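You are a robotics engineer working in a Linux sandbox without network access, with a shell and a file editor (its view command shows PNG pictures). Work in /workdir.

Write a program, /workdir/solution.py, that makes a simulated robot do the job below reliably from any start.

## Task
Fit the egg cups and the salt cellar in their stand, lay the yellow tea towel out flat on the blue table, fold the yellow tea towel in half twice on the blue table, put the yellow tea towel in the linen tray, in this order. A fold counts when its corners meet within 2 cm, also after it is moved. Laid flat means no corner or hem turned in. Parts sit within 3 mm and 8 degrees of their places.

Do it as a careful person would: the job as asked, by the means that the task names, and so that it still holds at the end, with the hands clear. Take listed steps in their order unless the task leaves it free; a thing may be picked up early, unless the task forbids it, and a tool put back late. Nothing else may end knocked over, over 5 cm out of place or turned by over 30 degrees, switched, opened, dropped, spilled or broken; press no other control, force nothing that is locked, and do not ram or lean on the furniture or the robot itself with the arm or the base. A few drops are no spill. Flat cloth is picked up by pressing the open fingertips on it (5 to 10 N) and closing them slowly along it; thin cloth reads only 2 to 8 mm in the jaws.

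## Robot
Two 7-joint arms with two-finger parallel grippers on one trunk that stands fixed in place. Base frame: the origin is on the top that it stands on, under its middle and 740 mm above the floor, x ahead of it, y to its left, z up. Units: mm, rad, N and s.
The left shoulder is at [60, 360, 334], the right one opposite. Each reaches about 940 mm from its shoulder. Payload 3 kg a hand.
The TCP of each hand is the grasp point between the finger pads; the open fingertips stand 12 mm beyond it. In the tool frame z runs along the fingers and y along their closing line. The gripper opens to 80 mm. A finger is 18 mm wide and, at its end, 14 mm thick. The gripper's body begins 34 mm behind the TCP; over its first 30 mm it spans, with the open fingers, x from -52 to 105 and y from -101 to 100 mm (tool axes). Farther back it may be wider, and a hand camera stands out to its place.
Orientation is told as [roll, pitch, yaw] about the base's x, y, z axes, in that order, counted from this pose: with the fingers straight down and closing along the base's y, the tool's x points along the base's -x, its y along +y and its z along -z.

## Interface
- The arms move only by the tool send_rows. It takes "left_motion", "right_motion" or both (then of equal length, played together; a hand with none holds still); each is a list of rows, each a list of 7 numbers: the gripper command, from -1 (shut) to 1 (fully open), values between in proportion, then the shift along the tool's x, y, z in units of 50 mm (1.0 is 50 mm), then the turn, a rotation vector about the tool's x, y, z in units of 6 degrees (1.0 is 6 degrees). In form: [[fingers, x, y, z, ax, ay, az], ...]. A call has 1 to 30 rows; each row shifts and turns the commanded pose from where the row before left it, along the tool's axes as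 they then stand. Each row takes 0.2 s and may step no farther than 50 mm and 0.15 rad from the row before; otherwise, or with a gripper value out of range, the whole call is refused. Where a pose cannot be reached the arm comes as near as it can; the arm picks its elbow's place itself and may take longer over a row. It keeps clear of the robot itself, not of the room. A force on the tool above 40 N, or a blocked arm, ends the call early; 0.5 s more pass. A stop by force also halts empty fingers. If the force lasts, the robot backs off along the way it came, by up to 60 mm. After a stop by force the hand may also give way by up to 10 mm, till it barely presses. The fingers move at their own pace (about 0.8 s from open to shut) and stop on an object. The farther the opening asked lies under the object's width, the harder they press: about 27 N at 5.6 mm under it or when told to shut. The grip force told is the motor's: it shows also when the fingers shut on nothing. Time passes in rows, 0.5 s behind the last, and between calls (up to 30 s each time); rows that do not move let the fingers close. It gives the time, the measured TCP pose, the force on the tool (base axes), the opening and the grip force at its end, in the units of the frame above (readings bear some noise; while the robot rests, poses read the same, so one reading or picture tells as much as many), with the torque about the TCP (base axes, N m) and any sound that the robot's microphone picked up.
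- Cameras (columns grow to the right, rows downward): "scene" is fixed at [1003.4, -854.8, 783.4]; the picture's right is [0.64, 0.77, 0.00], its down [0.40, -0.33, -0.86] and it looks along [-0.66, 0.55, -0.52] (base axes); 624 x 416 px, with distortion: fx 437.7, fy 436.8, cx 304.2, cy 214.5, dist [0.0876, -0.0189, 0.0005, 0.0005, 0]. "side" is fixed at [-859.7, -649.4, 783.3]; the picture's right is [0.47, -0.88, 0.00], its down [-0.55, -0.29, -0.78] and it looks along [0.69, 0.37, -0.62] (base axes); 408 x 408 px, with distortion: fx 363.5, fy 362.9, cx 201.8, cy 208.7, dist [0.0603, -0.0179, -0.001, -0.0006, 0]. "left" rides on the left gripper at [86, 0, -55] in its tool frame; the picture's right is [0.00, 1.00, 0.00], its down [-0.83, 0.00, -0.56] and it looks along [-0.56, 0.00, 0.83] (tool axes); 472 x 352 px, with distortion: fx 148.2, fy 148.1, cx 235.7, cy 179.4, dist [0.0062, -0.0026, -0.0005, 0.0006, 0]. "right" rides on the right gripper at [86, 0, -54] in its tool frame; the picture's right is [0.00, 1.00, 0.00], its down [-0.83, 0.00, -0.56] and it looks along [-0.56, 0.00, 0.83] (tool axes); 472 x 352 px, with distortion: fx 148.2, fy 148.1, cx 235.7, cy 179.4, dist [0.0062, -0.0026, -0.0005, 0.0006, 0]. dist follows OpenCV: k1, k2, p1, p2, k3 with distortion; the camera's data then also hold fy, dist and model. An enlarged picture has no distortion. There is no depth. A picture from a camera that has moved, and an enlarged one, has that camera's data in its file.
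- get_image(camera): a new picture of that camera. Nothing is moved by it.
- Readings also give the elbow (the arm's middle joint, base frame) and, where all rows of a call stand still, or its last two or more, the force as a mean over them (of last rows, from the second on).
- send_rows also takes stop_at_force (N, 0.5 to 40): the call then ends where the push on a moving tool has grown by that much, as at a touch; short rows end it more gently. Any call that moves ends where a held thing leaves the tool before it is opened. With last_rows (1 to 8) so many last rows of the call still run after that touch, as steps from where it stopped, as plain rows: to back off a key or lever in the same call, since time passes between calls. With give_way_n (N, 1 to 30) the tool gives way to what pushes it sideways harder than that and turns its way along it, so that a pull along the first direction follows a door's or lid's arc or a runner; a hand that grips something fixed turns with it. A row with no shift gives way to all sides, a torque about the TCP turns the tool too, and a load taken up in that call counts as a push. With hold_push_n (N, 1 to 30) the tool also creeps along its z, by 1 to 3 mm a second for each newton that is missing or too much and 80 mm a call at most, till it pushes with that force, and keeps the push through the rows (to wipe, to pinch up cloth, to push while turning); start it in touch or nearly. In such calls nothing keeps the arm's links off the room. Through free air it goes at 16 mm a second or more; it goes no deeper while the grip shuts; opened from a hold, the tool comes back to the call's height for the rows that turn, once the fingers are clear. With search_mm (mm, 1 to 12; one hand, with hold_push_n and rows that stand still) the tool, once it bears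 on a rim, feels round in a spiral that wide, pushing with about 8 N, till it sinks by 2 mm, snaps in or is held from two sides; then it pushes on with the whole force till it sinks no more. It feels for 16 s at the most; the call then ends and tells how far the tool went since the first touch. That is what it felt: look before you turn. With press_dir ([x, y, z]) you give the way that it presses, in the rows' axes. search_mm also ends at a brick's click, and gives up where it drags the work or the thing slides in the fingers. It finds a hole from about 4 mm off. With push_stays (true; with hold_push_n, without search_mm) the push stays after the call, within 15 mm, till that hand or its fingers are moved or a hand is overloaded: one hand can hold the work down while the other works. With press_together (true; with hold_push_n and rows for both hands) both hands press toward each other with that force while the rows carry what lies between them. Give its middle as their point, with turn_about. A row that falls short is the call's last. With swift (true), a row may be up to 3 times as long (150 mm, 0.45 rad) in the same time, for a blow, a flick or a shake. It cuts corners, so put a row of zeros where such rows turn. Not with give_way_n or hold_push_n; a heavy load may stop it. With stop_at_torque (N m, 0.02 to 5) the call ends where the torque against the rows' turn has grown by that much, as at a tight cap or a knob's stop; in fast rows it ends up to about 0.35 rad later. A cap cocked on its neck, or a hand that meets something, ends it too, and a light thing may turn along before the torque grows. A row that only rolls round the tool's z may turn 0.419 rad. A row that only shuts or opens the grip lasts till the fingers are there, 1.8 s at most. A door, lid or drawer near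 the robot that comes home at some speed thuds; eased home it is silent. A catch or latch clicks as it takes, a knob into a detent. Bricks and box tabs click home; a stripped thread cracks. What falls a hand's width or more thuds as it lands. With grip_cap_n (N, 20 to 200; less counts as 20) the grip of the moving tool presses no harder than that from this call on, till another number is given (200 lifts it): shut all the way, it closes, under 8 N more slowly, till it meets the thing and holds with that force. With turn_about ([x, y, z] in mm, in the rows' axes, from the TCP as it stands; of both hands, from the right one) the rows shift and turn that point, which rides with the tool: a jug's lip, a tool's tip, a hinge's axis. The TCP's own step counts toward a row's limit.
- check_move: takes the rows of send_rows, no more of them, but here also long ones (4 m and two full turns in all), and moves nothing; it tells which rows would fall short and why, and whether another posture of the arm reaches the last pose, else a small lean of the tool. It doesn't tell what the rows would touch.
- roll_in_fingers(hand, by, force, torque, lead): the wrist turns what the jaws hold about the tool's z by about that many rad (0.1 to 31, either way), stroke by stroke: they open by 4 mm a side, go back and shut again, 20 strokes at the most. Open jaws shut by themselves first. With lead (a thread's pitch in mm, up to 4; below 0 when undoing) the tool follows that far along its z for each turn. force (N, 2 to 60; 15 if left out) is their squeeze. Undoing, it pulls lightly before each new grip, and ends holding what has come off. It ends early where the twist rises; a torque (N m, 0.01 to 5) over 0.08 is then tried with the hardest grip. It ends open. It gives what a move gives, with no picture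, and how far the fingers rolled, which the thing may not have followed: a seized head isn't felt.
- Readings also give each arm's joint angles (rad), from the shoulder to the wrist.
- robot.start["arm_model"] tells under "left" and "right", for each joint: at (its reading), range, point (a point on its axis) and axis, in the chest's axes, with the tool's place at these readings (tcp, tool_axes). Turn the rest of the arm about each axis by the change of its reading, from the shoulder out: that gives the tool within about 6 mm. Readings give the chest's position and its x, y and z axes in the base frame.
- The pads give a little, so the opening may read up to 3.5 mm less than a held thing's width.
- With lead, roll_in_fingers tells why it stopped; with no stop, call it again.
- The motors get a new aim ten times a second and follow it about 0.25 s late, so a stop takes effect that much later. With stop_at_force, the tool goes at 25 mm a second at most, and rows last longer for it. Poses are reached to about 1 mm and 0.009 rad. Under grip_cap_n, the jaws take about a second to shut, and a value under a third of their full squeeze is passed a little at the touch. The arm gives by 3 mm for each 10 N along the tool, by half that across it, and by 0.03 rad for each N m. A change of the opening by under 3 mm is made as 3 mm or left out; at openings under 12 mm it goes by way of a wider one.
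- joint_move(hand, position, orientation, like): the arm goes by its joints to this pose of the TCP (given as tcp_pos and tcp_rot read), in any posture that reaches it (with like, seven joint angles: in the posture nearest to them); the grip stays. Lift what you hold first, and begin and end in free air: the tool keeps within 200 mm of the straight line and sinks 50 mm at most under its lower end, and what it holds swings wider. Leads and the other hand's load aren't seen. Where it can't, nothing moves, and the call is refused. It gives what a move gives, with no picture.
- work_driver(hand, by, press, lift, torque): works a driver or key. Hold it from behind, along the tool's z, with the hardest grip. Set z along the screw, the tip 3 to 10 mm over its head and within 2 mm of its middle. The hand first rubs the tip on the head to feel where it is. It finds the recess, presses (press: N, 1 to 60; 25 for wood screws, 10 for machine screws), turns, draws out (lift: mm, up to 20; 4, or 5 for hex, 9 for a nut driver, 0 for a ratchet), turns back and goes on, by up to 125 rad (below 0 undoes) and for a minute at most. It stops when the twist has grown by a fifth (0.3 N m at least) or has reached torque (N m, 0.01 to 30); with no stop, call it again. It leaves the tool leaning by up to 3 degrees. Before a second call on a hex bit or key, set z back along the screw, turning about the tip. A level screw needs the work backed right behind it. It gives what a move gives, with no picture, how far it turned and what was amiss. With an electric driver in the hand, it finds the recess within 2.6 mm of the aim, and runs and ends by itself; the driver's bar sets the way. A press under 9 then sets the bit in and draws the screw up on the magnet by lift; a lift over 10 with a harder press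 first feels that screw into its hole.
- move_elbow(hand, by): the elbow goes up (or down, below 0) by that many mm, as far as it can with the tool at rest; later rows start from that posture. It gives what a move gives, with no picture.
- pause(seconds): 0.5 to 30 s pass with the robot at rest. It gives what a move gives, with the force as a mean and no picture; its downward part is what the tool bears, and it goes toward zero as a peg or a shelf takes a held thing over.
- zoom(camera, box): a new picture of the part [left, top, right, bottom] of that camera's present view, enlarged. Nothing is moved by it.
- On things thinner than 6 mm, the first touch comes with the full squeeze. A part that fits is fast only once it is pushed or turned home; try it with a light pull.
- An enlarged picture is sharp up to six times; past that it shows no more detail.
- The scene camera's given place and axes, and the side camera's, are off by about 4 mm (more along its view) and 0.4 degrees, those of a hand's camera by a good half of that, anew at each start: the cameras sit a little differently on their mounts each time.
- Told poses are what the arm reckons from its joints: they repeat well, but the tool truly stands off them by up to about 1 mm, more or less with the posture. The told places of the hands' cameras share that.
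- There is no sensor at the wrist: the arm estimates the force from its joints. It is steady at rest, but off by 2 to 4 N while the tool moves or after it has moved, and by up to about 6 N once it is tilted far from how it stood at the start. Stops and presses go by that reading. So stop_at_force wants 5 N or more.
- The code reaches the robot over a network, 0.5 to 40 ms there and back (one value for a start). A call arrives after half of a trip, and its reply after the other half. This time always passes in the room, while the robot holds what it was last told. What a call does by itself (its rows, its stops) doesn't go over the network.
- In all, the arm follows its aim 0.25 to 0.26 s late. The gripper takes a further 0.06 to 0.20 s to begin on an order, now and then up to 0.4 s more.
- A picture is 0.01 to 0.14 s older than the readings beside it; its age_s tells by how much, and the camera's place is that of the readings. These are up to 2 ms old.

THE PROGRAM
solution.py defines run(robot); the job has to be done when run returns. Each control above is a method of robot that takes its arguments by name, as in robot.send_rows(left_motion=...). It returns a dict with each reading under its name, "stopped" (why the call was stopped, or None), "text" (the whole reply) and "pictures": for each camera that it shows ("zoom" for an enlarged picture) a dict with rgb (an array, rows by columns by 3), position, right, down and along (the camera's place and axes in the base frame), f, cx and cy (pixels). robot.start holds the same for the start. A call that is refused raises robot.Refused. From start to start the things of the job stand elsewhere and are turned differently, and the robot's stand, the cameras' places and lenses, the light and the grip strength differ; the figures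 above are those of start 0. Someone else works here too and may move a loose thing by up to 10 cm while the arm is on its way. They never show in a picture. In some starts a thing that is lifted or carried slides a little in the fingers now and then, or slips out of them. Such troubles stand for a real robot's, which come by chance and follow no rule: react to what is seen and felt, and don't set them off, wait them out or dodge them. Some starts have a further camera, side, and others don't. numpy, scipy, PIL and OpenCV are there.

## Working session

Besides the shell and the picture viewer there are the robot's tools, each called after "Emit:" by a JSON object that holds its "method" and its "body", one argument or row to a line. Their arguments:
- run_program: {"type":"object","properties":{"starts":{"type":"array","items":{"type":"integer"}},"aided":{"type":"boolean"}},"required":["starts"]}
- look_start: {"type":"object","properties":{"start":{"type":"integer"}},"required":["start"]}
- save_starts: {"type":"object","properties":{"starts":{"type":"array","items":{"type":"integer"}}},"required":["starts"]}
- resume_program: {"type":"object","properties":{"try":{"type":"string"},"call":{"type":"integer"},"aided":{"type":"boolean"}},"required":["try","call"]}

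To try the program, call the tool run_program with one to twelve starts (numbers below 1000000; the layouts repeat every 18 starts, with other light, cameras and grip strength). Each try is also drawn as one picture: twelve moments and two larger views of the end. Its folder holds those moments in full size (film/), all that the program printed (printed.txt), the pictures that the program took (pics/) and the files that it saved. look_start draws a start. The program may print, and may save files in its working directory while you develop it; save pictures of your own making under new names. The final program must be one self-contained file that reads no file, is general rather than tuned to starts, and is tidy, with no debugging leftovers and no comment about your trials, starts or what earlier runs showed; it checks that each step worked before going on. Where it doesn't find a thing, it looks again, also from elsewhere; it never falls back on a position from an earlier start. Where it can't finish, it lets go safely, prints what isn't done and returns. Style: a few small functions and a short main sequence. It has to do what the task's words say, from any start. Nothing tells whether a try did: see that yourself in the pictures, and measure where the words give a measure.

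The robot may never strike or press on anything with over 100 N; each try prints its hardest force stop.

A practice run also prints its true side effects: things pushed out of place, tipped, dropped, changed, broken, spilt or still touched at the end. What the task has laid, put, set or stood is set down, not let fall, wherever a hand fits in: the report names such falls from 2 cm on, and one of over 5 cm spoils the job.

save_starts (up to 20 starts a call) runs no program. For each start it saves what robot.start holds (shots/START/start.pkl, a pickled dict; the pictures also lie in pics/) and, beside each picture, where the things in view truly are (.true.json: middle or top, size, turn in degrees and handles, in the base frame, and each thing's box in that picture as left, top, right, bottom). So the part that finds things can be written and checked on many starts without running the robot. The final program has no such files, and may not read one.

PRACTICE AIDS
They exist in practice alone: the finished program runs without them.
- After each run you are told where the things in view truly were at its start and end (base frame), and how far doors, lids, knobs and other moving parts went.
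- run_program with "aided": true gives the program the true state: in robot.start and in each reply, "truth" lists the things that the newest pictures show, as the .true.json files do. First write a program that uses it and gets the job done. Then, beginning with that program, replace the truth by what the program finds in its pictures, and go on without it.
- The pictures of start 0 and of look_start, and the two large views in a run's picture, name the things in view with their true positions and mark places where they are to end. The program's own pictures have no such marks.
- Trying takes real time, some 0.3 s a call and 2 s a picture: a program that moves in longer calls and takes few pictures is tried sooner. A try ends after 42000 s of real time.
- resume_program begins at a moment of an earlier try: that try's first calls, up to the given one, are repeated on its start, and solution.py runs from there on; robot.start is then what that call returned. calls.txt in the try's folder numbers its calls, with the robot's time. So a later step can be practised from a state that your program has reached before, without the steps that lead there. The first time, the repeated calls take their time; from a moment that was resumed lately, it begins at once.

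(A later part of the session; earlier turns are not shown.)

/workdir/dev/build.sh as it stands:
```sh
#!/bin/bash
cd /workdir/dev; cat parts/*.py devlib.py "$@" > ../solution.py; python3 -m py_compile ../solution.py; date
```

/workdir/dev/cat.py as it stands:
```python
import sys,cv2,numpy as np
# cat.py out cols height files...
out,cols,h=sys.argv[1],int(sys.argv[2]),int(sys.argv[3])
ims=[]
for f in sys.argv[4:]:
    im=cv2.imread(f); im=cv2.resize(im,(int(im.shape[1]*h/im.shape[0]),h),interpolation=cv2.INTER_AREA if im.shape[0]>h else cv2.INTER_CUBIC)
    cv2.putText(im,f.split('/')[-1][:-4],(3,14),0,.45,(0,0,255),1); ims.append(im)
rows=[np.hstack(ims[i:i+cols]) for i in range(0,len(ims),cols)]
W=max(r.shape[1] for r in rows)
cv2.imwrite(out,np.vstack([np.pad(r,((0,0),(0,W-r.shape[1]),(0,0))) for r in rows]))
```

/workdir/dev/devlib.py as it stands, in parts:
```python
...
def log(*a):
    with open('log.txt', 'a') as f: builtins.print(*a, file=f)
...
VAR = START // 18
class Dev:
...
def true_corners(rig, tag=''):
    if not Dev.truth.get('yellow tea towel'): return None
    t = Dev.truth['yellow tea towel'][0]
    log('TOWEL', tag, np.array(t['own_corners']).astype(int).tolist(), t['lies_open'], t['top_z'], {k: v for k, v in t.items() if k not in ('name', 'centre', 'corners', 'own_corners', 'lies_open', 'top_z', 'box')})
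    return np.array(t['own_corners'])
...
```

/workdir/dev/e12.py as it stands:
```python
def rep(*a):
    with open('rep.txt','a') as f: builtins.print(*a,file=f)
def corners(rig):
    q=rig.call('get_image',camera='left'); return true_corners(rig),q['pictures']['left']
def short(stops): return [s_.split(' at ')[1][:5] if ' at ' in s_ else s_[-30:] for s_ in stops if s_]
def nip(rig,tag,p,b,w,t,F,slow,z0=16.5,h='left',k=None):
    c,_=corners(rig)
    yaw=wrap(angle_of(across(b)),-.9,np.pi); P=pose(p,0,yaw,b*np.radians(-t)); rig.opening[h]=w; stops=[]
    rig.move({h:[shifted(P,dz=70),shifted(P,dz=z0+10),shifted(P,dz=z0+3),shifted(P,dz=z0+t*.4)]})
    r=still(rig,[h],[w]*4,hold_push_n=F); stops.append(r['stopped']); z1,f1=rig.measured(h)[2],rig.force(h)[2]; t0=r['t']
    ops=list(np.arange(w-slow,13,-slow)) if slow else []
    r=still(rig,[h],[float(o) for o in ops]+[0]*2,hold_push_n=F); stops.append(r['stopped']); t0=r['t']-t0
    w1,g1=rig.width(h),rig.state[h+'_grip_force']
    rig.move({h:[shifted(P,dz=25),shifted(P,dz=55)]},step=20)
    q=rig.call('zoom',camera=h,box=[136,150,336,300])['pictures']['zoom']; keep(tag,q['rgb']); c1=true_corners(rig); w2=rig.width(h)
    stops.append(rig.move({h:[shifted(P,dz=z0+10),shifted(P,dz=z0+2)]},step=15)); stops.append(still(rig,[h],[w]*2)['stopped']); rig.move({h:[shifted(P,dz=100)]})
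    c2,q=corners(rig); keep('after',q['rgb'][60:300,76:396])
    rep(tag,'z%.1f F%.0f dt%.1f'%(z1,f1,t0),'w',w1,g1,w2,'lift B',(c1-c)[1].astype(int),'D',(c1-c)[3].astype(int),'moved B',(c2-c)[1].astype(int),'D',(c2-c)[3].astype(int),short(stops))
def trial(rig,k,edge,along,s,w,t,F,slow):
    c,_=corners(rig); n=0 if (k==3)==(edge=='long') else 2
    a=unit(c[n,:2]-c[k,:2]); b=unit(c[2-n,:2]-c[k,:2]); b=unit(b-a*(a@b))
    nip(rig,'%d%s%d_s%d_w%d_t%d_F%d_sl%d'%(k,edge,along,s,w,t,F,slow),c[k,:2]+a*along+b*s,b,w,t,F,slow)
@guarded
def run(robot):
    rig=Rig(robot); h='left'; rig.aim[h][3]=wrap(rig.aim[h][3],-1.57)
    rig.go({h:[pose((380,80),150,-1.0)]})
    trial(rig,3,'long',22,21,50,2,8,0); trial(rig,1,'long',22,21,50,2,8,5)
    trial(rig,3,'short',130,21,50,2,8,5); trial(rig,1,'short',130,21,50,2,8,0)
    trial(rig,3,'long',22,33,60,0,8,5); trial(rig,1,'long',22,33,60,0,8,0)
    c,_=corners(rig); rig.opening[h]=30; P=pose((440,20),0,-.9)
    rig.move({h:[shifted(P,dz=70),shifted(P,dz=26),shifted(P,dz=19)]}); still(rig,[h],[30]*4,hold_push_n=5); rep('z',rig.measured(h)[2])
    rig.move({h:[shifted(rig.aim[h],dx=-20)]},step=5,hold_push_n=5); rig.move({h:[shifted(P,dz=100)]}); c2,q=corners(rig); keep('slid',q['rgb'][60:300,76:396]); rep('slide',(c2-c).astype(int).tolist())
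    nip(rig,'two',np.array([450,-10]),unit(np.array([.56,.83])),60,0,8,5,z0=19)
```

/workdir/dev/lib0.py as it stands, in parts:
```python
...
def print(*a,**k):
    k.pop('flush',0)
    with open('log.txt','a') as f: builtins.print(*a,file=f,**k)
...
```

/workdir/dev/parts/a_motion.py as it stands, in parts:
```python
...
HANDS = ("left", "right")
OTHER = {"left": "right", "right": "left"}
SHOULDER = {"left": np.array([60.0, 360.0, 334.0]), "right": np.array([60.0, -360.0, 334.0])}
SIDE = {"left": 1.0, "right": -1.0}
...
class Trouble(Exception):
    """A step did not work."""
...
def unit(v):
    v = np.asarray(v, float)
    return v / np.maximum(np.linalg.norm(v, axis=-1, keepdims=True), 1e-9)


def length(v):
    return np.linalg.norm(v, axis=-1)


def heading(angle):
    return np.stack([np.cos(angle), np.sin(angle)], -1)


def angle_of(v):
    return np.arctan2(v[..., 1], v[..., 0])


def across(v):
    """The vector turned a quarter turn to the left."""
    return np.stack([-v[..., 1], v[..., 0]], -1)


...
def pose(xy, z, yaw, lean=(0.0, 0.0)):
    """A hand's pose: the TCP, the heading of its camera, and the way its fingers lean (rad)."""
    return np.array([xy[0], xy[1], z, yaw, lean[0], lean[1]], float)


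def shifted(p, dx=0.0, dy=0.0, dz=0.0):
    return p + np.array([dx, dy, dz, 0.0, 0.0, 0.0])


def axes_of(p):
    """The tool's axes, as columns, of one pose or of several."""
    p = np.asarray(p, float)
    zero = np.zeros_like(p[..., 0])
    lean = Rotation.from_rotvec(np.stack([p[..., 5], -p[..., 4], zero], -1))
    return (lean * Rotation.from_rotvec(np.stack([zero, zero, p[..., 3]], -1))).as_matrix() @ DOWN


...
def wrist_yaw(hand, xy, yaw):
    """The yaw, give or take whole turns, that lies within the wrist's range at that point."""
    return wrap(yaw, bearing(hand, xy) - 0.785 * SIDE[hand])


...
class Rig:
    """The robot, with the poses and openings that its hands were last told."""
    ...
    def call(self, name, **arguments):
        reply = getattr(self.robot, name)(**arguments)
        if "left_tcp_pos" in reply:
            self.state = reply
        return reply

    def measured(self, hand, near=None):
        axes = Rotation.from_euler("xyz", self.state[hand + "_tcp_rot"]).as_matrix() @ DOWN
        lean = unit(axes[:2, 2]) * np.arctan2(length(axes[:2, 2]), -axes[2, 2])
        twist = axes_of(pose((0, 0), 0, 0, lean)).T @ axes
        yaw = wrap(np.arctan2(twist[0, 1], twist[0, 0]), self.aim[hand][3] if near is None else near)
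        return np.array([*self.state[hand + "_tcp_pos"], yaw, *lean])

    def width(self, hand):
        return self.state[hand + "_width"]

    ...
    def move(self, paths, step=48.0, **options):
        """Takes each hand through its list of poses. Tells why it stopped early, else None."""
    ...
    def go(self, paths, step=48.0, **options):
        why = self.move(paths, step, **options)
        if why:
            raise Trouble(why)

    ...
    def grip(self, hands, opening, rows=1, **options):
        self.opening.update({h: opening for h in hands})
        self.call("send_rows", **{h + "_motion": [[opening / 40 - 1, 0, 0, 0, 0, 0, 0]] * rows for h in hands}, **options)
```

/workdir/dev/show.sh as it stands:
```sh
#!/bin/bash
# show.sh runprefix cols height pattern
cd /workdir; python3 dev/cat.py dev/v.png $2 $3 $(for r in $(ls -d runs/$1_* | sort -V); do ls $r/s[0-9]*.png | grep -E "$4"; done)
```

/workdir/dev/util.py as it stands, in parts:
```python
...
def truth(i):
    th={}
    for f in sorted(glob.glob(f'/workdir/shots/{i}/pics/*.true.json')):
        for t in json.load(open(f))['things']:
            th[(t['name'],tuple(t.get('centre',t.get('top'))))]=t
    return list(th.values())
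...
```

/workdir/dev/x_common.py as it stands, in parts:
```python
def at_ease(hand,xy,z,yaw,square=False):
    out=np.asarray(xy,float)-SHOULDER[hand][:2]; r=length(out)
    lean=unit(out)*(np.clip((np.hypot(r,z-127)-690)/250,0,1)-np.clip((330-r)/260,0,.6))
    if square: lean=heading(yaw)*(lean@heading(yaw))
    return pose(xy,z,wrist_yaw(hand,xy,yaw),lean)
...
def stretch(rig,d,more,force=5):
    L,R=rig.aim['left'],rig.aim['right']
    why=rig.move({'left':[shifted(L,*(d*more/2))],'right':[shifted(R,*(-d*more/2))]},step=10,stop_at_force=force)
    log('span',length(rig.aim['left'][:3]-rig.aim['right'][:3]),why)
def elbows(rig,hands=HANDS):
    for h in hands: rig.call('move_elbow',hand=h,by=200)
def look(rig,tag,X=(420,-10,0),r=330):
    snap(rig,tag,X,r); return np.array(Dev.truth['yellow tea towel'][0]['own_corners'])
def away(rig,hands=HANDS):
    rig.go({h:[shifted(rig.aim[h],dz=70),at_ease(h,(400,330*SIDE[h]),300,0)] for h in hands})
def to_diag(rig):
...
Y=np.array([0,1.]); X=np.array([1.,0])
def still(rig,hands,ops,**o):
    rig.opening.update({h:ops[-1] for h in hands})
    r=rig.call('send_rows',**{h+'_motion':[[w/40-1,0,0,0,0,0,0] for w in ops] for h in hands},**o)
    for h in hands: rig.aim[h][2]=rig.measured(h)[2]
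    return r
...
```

```bash
cd /workdir/dev; python3 - <<'E'
s=open('x_common.py').read()
s=s[:s.index('def still(')]
s+='''
def rep(*a):
    log('REP',*a)
    with open('rep.txt','a') as f: builtins.print(*a,file=f)
def tips(p): return 12*np.cos(length(p[4:]))+9*np.sin(abs(p[4:]@heading(p[3])))
def reach(rig,paths,step=48,tol=4):
    for i in range(3):
        why=rig.move(paths,step)
        if why and 'short' not in why: raise Trouble(why)
        if all(length(rig.measured(h)[:3]-p[-1][:3])<tol for h,p in paths.items()): return
        rig.aim.update({h:rig.measured(h) for h in paths}); paths={h:p[-1:] for h,p in paths.items()}
    raise Trouble('not reached')
def jaws(rig,hands,widths,shift=None):
    # widths one after the other; shift: hand -> xy moved per mm of change
    rows={h:[] for h in hands}
    for h in hands:
        for w in widths:
            d=np.r_[shift[h]*(w-rig.opening[h]),0] if shift else np.zeros(3)
            rows[h].append([w/40-1,*(axes_of(rig.aim[h]).T@d/50),0,0,0]); rig.opening[h]=w; rig.aim[h]=shifted(rig.aim[h],*d)
    r=rig.call('send_rows',**{h+'_motion':v for h,v in rows.items()})
    if r['stopped']: rig.aim.update({h:rig.measured(h) for h in hands})
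    return r['stopped']
def cramped(h,p,yaw,z=0):
    out=np.asarray(p)-SHOULDER[h][:2]; e=heading(yaw)
    return pose(p,z,wrist_yaw(h,p,yaw),-e*np.sign(e@out)*np.clip((320-length(out))/150,0,.42))
def nip(rig,h,p,yaw,w,roll=(0,0),sweep=None,dz=0,stepw=5,tag=''):
    P=cramped(h,p,yaw); P[4:]+=roll; P[2]=tips(P)+.5+dz; rig.opening[h]=w
    reach(rig,{h:[shifted(P,dz=70),shifted(P,dz=14),shifted(P,dz=6)]}); why=rig.move({h:[P]},step=1.5); z=rig.measured(h)[2]-P[2]
    why2=None if why else jaws(rig,[h],[float(v) for v in np.arange(w-stepw,13,-stepw)]+[0,0],None if sweep is None else {h:-sweep/2})
    ok=not why and not why2 and rig.width(h)>1.1
    rep('nip',tag,h,'give %.1f'%z,'w',rig.width(h),rig.state[h+'_grip_force'],ok,*[s.split(' at ')[1][:5] for s in(why,why2) if s and ' at ' in s])
    if not ok:
        rig.move({h:[shifted(rig.measured(h),dz=3)]}); rig.grip([h],w); reach(rig,{h:[shifted(P,dz=90)]})
    return ok
def taut(rig,more):
    d=unit((rig.aim['left']-rig.aim['right'])[:2]); rig.move({h:[shifted(rig.aim[h],*(d*SIDE[h]*5))] for h in HANDS},step=3); stretch(rig,d,more,6)
def cs(rig): rig.call('get_image',camera='left'); return true_corners(rig)
'''
open('x_common.py','w').write(s)
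E
cat > e13.py <<'E'
def lay_in(rig,yaw,x_end,hang,z_end=None):
    ys={h:rig.aim[h][1]-2*SIDE[h] for h in HANDS}
    prof=[(635,hang+40),(635,hang*.55),(max(x_end+70,560),hang*.5),(x_end+60,60),(x_end+15,30),(x_end,20)]
    rig.go({h:[cramped(h,(x,ys[h]),yaw[h],z) for x,z in prof] for h in HANDS},step=32)
def spread(rig,shift,w=50):
    rig.go({h:[shifted(rig.aim[h],dz=tips(rig.aim[h])+1.3-rig.aim[h][2])] for h in HANDS},step=2)
    why=jaws(rig,HANDS,[14.,23.,32.,41.,50.],shift)
    if why: rep('spread',why[:90])
    rig.go({h:[shifted(rig.aim[h],dz=30)] for h in HANDS})
def sides(c):
    c=c[:,:2]; o=np.argsort(c[:,0])
    return [{h:max(c[k],key=lambda p:p[1]*SIDE[h]) for h in HANDS} for k in(o[:2],o[2:])]
def edges(c): return [int(length(c[i]-c[i-1])) for i in range(4)]
@guarded
def run(robot):
    rig=Rig(robot); to_diag(rig); V=VAR%4
    ys={h:rig.aim[h][1]-6*SIDE[h] for h in HANDS}
    rig.go({h:[at_ease(h,(x,ys[h]),z,-1.57*SIDE[h]) for x,z in [(290,300),(300,265),(420,170),(545,75)]] for h in HANDS},step=32)
    elbows(rig); h='left'
    rig.go({h:[shifted(rig.aim[h],dx=-10,dy=-25*SIDE[h],dz=-25)]}); rig.grip([h],40); rig.go({h:[shifted(rig.aim[h],dz=100)]}); c=look(rig,'drel')[:,:2]
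    for i in range(4):
        a=unit(c[0]-c[3]); b=unit(c[2]-c[3]); b=unit(b-a*(a@b)); p=c[3]+a*(16+4*i)+b*21
        if nip(rig,h,p,angle_of(a),50+4*i,b*.025,tag='D'): break
        c=cs(rig)[:,:2]
    yaw={'left':-1.57,'right':.785}
    rig.go({g:[shifted(rig.aim[g],dz=120),pose((450,-10+195*SIDE[g]),400,yaw[g])] for g in HANDS})
    for k in range(2):
        elbows(rig); taut(rig,90); look(rig,'long',(450,0,200),400)
        lay_in(rig,yaw,295,330); spread(rig,{'left':-X/2,'right':-X/2*k}); away(rig); elbows(rig); c=look(rig,'flat'); rep('flat',Dev.truth['yellow tea towel'][0]['lies_open'],Dev.truth['yellow tea towel'][0]['top_z'],edges(c),c.astype(int).tolist())
        if k or Dev.truth['yellow tea towel'][0]['lies_open']>.96: break
        for h in HANDS:
            for i in range(4):
                near,far=sides(c); a=unit(near[OTHER[h]]-near[h]); b=across(a)*SIDE[h]
                if nip(rig,h,near[h]+a*(16+4*i)+b*21,angle_of(a),50+4*i,b*.025,tag='near'): break
                c=cs(rig)
        yaw={'left':-1.57,'right':1.57}
        rig.go({g:[shifted(rig.aim[g],dz=60,dx=30),pose((450,-10+215*SIDE[g]),400,yaw[g])] for g in HANDS})
    near,far=sides(c)
    for h in HANDS:
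        for i in range(3):
            b=unit(far[h]-near[h]); a=-across(b)*SIDE[h]
            if nip(rig,h,(near[h]+far[h])/2+a*(12+5*i),angle_of(a),[60,76][V%2],tag='mid'): break
    yaw={'left':-1.57,'right':1.57}
    rig.go({g:[shifted(rig.aim[g],dz=120),pose((450,-10+222*SIDE[g]),240,yaw[g])] for g in HANDS})
    taut(rig,50); c=look(rig,'f1hang',(450,0,100)); rep('f1hang',c.astype(int).tolist())
    lay_in(rig,yaw,385,165); rig.grip(HANDS,24); away(rig); elbows(rig); c=look(rig,'f1'); rep('f1',Dev.truth['yellow tea towel'][0]['lies_open'],Dev.truth['yellow tea towel'][0]['top_z'],edges(c),c.astype(int).tolist())
E
./build.sh x_common.py e13.py
```

```text
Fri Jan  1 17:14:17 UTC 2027
```

Emit:
{"method": "run_program", "body": {
  "starts": [2,20,38,56],
  "aided": true
}}

```text
start 2: the program ran to its end; ended at 132 s after 76 calls; force stops 6, the hardest at 86 N; side effects: drying towel is still touched; picture: runs/014_start2/film.png
truly, at the start (base frame, mm): egg cup stand middle [474.0, -502.0, 8.0], turned 95.0 degrees; banded egg cup middle [326.0, -532.0, 26.0], turned 41.0 degrees; banded egg cup middle [531.0, -319.0, 26.0], turned 13.0 degrees; banded egg cup middle [199.0, -373.0, 26.0], turned -37.0 degrees; banded egg cup middle [390.0, -382.0, 26.0], turned -21.0 degrees; blue salt cellar middle [168.0, -447.0, 35.0], turned 1.0 degrees; yellow tea towel middle [144.0, -906.0, 22.0], its own corners [[250.0, -788.0, 1.0], [199.0, -888.0, 1.0], [-10.0, -908.0, 1.0], [239.0, -1020.0, 1.0]], 25% lying open; blue table top [210.0, -100.0, 0.0], turned -90.0 degrees; linen tray inside top [361.0, 365.0, 5.0], turned -89.0 degrees; plastic plant pot middle [-85.0, -910.0, 60.0], turned -90.0 degrees; succulent middle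 [-85.0, -570.0, 53.0], turned 160.0 degrees
truly, at the end (base frame, mm): egg cup stand middle [474.0, -502.0, 8.0], turned 95.0 degrees; banded egg cup middle [326.0, -532.0, 26.0], turned 41.0 degrees; banded egg cup middle [531.0, -319.0, 26.0], turned 13.0 degrees; banded egg cup middle [199.0, -373.0, 26.0], turned -37.0 degrees; banded egg cup middle [390.0, -382.0, 26.0], turned -21.0 degrees; blue salt cellar middle [168.0, -447.0, 35.0], turned 1.0 degrees; yellow tea towel middle [497.0, 236.0, 36.0], its own corners [[429.0, 136.0, 13.0], [467.0, 295.0, 62.0], [592.0, 231.0, 106.0], [313.0, 255.0, 45.0]], 18% lying open; blue table top [210.0, -100.0, 0.0], turned -90.0 degrees; linen tray inside top [361.0, 366.0, 5.0], turned -89.0 degrees; linen tray middle [361.0, 366.0, 15.0], turned 91.0 degrees
EXC Trouble('stopped in row 27 (left hand): the force on the tool passed its limit at 86 N (the readings are from after the stop); the commanded pose is now the measured one')

start 20: the program ran to its end; ended at 126 s after 63 calls; force stops 1, the hardest at 57 N; side effects: none; picture: runs/014_start20/film.png
truly, at the start (base frame, mm): egg cup stand middle [474.0, -502.0, 8.0], turned 95.0 degrees; banded egg cup middle [326.0, -532.0, 26.0], turned 41.0 degrees; banded egg cup middle [531.0, -319.0, 26.0], turned 13.0 degrees; banded egg cup middle [199.0, -373.0, 26.0], turned -37.0 degrees; banded egg cup middle [390.0, -382.0, 26.0], turned -21.0 degrees; blue salt cellar middle [168.0, -447.0, 35.0], turned 1.0 degrees; yellow tea towel middle [144.0, -906.0, 22.0], its own corners [[250.0, -788.0, 1.0], [199.0, -888.0, 1.0], [-10.0, -908.0, 1.0], [239.0, -1020.0, 1.0]], 25% lying open; blue table top [210.0, -100.0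, 0.0], turned -90.0 degrees; linen tray inside top [361.0, 365.0, 5.0], turned -89.0 degrees; plastic plant pot middle [-85.0, -910.0, 60.0], turned -90.0 degrees; succulent middle [-85.0, -570.0, 53.0], turned 160.0 degrees
truly, at the end (base frame, mm): egg cup stand middle [474.0, -502.0, 8.0], turned 95.0 degrees; banded egg cup middle [326.0, -532.0, 26.0], turned 41.0 degrees; banded egg cup middle [531.0, -319.0, 26.0], turned 13.0 degrees; banded egg cup middle [199.0, -373.0, 26.0], turned -37.0 degrees; banded egg cup middle [390.0, -382.0, 26.0], turned -21.0 degrees; blue salt cellar middle [168.0, -447.0, 35.0], turned 1.0 degrees; yellow tea towel middle [437.0, 0.0, 0.0], its own corners [[278.0, -265.0, 4.0], [614.0, -234.0, -18.0], [596.0, 270.0, 1.0], [256.0, 241.0, 1.0]], 97% lying open; blue table top [210.0, -100.0, 0.0], turned -90.0 degrees; linen tray inside top [361.0, 367.0, 5.0], turned -89.0 degrees; linen tray middle [361.0, 367.0, 15.0], turned 91.0 degrees
EXC Trouble('stopped in row 6 (left hand): the arm was blocked (forearm on something outside); the commanded pose is now the measured one')

start 38: the program ran to its end; ended at 68 s after 36 calls; force stops 0; side effects: none; picture: runs/014_start38/film.png
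truly, at the start (base frame, mm): egg cup stand middle [474.0, -502.0, 8.0], turned 95.0 degrees; banded egg cup middle [326.0, -532.0, 26.0], turned 41.0 degrees; banded egg cup middle [531.0, -319.0, 26.0], turned 13.0 degrees; banded egg cup middle [199.0, -373.0, 26.0], turned -37.0 degrees; banded egg cup middle [390.0, -382.0, 26.0], turned -21.0 degrees; blue salt cellar middle [168.0, -447.0, 35.0], turned 1.0 degrees; yellow tea towel middle [144.0, -906.0, 22.0], its own corners [[250.0, -788.0, 1.0], [199.0, -888.0, 1.0], [-10.0, -908.0, 1.0], [239.0, -1020.0, 1.0]], 25% lying open; blue table top [210.0, -100.0, 0.0], turned -90.0 degrees; linen tray inside top [361.0, 365.0, 5.0], turned -89.0 degrees; plastic plant pot middle [-85.0, -910.0, 60.0], turned -90.0 degrees; succulent middle [-85.0, -570.0, 53.0], turned 160.0 degrees
truly, at the end (base frame, mm): egg cup stand middle [474.0, -502.0, 8.0], turned 95.0 degrees; banded egg cup middle [326.0, -532.0, 26.0], turned 41.0 degrees; banded egg cup middle [531.0, -319.0, 26.0], turned 13.0 degrees; banded egg cup middle [199.0, -373.0, 26.0], turned -37.0 degrees; banded egg cup middle [390.0, -382.0, 26.0], turned -21.0 degrees; blue salt cellar middle [168.0, -447.0, 35.0], turned 1.0 degrees; yellow tea towel middle [438.0, 5.0, 0.0], its own corners [[275.0, -252.0, 5.0], [600.0, -228.0, -27.0], [587.0, 274.0, 15.0], [257.0, 218.0, 1.0]], 93% lying open; blue table top [210.0, -100.0, 0.0], turned -90.0 degrees; linen tray inside top [361.0, 365.0, 5.0], turned -89.0 degrees; linen tray middle [361.0, 365.0, 15.0], turned 91.0 degrees
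EXC Trouble('stopped in row 7 (left hand): the arm was blocked (forearm on something outside); the commanded pose is now the measured one')

start 56: the program ran to its end; ended at 148 s after 101 calls; force stops 11, the hardest at 96 N; side effects: drying towel is still touched; picture: runs/014_start56/film.png
truly, at the start (base frame, mm): egg cup stand middle [474.0, -502.0, 8.0], turned 95.0 degrees; banded egg cup middle [326.0, -532.0, 26.0], turned 41.0 degrees; banded egg cup middle [531.0, -319.0, 26.0], turned 13.0 degrees; banded egg cup middle [199.0, -373.0, 26.0], turned -37.0 degrees; banded egg cup middle [390.0, -382.0, 26.0], turned -21.0 degrees; blue salt cellar middle [168.0, -447.0, 35.0], turned 1.0 degrees; yellow tea towel middle [144.0, -906.0, 22.0], its own corners [[250.0, -788.0, 1.0], [199.0, -888.0, 1.0], [-10.0, -908.0, 1.0], [239.0, -1020.0, 1.0]], 25% lying open; blue table top [210.0, -100.0, 0.0], turned -90.0 degrees; linen tray inside top [361.0, 365.0, 5.0], turned -89.0 degrees; plastic plant pot middle [-85.0, -910.0, 60.0], turned -90.0 degrees; succulent middle [-85.0, -570.0, 53.0], turned 160.0 degrees
truly, at the end (base frame, mm): egg cup stand middle [474.0, -502.0, 8.0], turned 95.0 degrees; banded egg cup middle [326.0, -532.0, 26.0], turned 41.0 degrees; banded egg cup middle [531.0, -319.0, 26.0], turned 13.0 degrees; banded egg cup middle [199.0, -373.0, 26.0], turned -37.0 degrees; banded egg cup middle [390.0, -382.0, 26.0], turned -21.0 degrees; blue salt cellar middle [168.0, -447.0, 35.0], turned 1.0 degrees; yellow tea towel middle [358.0, 35.0, 5.0], its own corners [[257.0, -250.0, 1.0], [583.0, -155.0, 1.0], [417.0, 320.0, 6.0], [285.0, 234.0, 18.0]], 80% lying open; blue table top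 [210.0, -100.0, 0.0], turned -90.0 degrees; linen tray inside top [360.0, 371.0, 5.0], turned -90.0 degrees; linen tray middle [360.0, 371.0, 15.0], turned 90.0 degrees
EXC Trouble('stopped in row 26 (left hand): the force on the tool passed its limit at 57 N (the readings are from after the stop); the commanded pose is now the measured one')
```

```bash
cd /workdir; for s in 2 20 38 56; do echo == $s; grep -E '^REP|^span|REAL' runs/014_start$s/log.txt | cut -c1-140; done; dev/show.sh 014 7 185 'drel|long|flat|f1'
```

```text
== 2
span 570.0 None
REP nip D left give 0.9 w 5.1 5.2 True
span 469.4018001669785 stopped in row 5 (left hand): the force on the tool changed by as much as was asked; the commanded pose now lies on t
REP flat 0.49 24.0 [490, 330, 294, 337] [[295, -255, 19], [389, 61, 1], [611, 255, -2], [274, 235, 1]]
REP nip near left give 1.0 w 2.6 26.4 True
REP nip near right give 3.1 w 45.1 0.2 False 54 N 
REP nip near right give 3.3 w 54.1 0.1 False 57 N 
REP nip near right give 1.7 w 58.2 0.2 False 75 N 
REP nip near right give 1.6 w 57.0 0.1 False 70 N 
span 530.0 None
REAL 490
== 20
span 570.0 None
REP nip D left give 0.6 w 2.6 37.2 False 57 N 
REP nip D left give 0.6 w 2.9 37.2 True
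span 467.2014554771849 stopped in row 5 (left hand): the force on the tool changed by as much as was asked; the commanded pose now lies on t
REP flat 0.96 20.0 [499, 345, 504, 324] [[267, -257, 2], [612, -234, 3], [592, 270, 2], [269, 242, 1]]
REP nip near left give 1.3 w 2.9 37.0 True
REP nip near right give 1.1 w 1.8 37.7 True
span 488.7003273991128 stopped in row 4 (left hand): the force on the tool changed by as much as was asked; the commanded pose now lies on t
REAL 417
== 38
span 570.0 None
REP nip D left give 2.2 w 2.4 41.3 True
span 425.00632936463427 stopped in row 3 (right hand): the force on the tool changed by as much as was asked; the commanded pose now lies on
REAL 225
== 56
span 570.0 None
REP nip D left give 2.2 w 5.6 5.2 True
span 468.1030976184627 stopped in row 5 (left hand): the force on the tool changed by as much as was asked; the commanded pose now lies on t
REP flat 0.8 43.0 [486, 349, 496, 163] [[264, -247, 11], [599, -147, 1], [424, 318, 6], [281, 239, 9]]
REP nip near left give 3.2 w 42.5 0.3 False 62 N 
REP nip near left give 2.7 w 46.5 0.0 False 60 N 
REP nip near left give 2.2 w 50.2 0.1 False 96 N 
REP nip near left give 3.4 w 61.7 0.1 False 70 N 
REP nip near right give 0.7 w 1.9 43.0 False 54 N 
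REP nip near right give 0.5 w 42.8 0.1 False 48 N 
REP nip near right give 0.7 w 48.0 0.0 False 45 N 
REP nip near right give 0.6 w 36.0 0.2 False 51 N 
span 530.0 None
REAL 428
```

```bash
cd /workdir; ls; ls dev dev/parts; ls runs | tail -20; cat dev/parts/a_motion.py
```

```text
__pycache__
dev
pics
runs
shots
solution.py
start0
dev:
build.sh
cat.py
devlib.py
e1.py
e10.py
e11.py
e12.py
e13.py
e2.py
e3.py
e4.py
e5.py
e6.py
e7.py
e8.py
e9.py
lay.py
lg.sh
lib0.py
m_scene0.png
m_scene1.png
m_scene2.png
m_side0.png
m_side1.png
mont.py
o.png
o.py
parts
place.py
show.sh
sweep.py
sweep2.py
t_ik.py
util.py
v.png
v2.png
x_common.py

dev/parts:
a_motion.py
b_arm.py
007_start2
007_start20
007_start38
007_start56
008_start2
009_start2
009_start20
009_start38
009_start56
010_start2
011_start2
011_start20
011_start38
011_start56
012_start2
013_start2
014_start2
014_start20
014_start38
014_start56
import itertools

import cv2
import numpy as np
from scipy import ndimage, optimize
from scipy.spatial.transform import Rotation

HANDS = ("left", "right")
OTHER = {"left": "right", "right": "left"}
SHOULDER = {"left": np.array([60.0, 360.0, 334.0]), "right": np.array([60.0, -360.0, 334.0])}
SIDE = {"left": 1.0, "right": -1.0}
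DOWN = np.diag([-1.0, 1.0, -1.0])
UP = np.array([0.0, 0.0, 1.0])


class Trouble(Exception):
    """A step did not work."""


# ---------------------------------------------------------------- geometry

def unit(v):
    v = np.asarray(v, float)
    return v / np.maximum(np.linalg.norm(v, axis=-1, keepdims=True), 1e-9)


def length(v):
    return np.linalg.norm(v, axis=-1)


def heading(angle):
    return np.stack([np.cos(angle), np.sin(angle)], -1)


def angle_of(v):
    return np.arctan2(v[..., 1], v[..., 0])


def across(v):
    """The vector turned a quarter turn to the left."""
    return np.stack([-v[..., 1], v[..., 0]], -1)


def wrap(angle, near=0.0, period=2 * np.pi):
    return (angle - near + period / 2) % period + near - period / 2


def pose(xy, z, yaw, lean=(0.0, 0.0)):
    """A hand's pose: the TCP, the heading of its camera, and the way its fingers lean (rad)."""
    return np.array([xy[0], xy[1], z, yaw, lean[0], lean[1]], float)


def shifted(p, dx=0.0, dy=0.0, dz=0.0):
    return p + np.array([dx, dy, dz, 0.0, 0.0, 0.0])


def axes_of(p):
    """The tool's axes, as columns, of one pose or of several."""
    p = np.asarray(p, float)
    zero = np.zeros_like(p[..., 0])
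    lean = Rotation.from_rotvec(np.stack([p[..., 5], -p[..., 4], zero], -1))
    return (lean * Rotation.from_rotvec(np.stack([zero, zero, p[..., 3]], -1))).as_matrix() @ DOWN


def bearing(hand, xy):
    """The direction of a point as seen from an arm's foot."""
    return wrap(angle_of(np.asarray(xy)[..., :2] - SHOULDER[hand][:2]), -0.6 * SIDE[hand])


def wrist_yaw(hand, xy, yaw):
    """The yaw, give or take whole turns, that lies within the wrist's range at that point."""
    return wrap(yaw, bearing(hand, xy) - 0.785 * SIDE[hand])


# ---------------------------------------------------------------- the robot

class Rig:
    """The robot, with the poses and openings that its hands were last told."""

    def __init__(self, robot):
        self.robot = robot
        self.state = robot.start
        self.aim = {h: self.measured(h, bearing(h, self.state[h + "_tcp_pos"]) - 0.785 * SIDE[h]) for h in HANDS}
        self.opening = {h: 0.0 if self.holds(h) else min(self.width(h), 80.0) for h in HANDS}

    def call(self, name, **arguments):
        reply = getattr(self.robot, name)(**arguments)
        if "left_tcp_pos" in reply:
            self.state = reply
        return reply

    def measured(self, hand, near=None):
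        axes = Rotation.from_euler("xyz", self.state[hand + "_tcp_rot"]).as_matrix() @ DOWN
        lean = unit(axes[:2, 2]) * np.arctan2(length(axes[:2, 2]), -axes[2, 2])
        twist = axes_of(pose((0, 0), 0, 0, lean)).T @ axes
        yaw = wrap(np.arctan2(twist[0, 1], twist[0, 0]), self.aim[hand][3] if near is None else near)
        return np.array([*self.state[hand + "_tcp_pos"], yaw, *lean])

    def width(self, hand):
        return self.state[hand + "_width"]

    def force(self, hand):
        return np.array(self.state[hand + "_wrist_force"])

    def holds(self, hand):
        return self.width(hand) > 0.7 and self.state[hand + "_grip_force"] > 4

    def rows(self, paths, step, turn):
        """Rows that take the hands through their poses in step with each other."""
        rows = {h: [] for h in paths}
        last = {h: self.aim[h] for h in paths}
        for goals in zip(*paths.values()):
            legs = {h: g - last[h] for h, g in zip(paths, goals)}
            count = max(max(length(d[:3]) / step, length(d[3:]) / turn) for d in legs.values())
            count = max(1, int(np.ceil(count - 1e-6)))
            for h, d in legs.items():
                poses = last[h] + np.linspace(0, 1, count + 1)[:, None] * d
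                axes = axes_of(poses)
                back = axes[:-1].transpose(0, 2, 1)
                shifts = (back @ np.diff(poses[:, :3], axis=0)[..., None])[..., 0] / 50
                turns = Rotation.from_matrix(back @ axes[1:]).as_rotvec() / np.radians(6)
                rows[h] += np.c_[np.full(count, self.opening[h] / 40 - 1), shifts, turns].tolist()
                last[h] = poses[-1]
        return rows

    def move(self, paths, step=48.0, **options):
        """Takes each hand through its list of poses. Tells why it stopped early, else None."""
        rows = self.rows(paths, step, 0.14)
        for first in range(0, len(next(iter(rows.values()))), 30):
            reply = self.call("send_rows", **{h + "_motion": r[first:first + 30] for h, r in rows.items()}, **options)
            why = reply["stopped"] or next((key for key in reply if "short" in key), None)
            if why:
                self.aim.update({h: self.measured(h) for h in paths})
                return why
            self.aim.update({h: self.measured(h, self.aim[h][3] - sum(r[6] for r in rows[h][first:first + 30]) * np.radians(6))
                             for h in paths})
        self.aim.update({h: np.array(path[-1], float) for h, path in paths.items()})
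        return None

    def go(self, paths, step=48.0, **options):
        why = self.move(paths, step, **options)
        if why:
            raise Trouble(why)

    def can(self, paths):
        rows = self.rows(paths, 400.0, 1.2)
        try:
            return "short" not in self.call("check_move", **{h + "_motion": r for h, r in rows.items()})["text"]
        except self.robot.Refused:
            return False

    def grip(self, hands, opening, rows=1, **options):
        self.opening.update({h: opening for h in hands})
        self.call("send_rows", **{h + "_motion": [[opening / 40 - 1, 0, 0, 0, 0, 0, 0]] * rows for h in hands}, **options)
```

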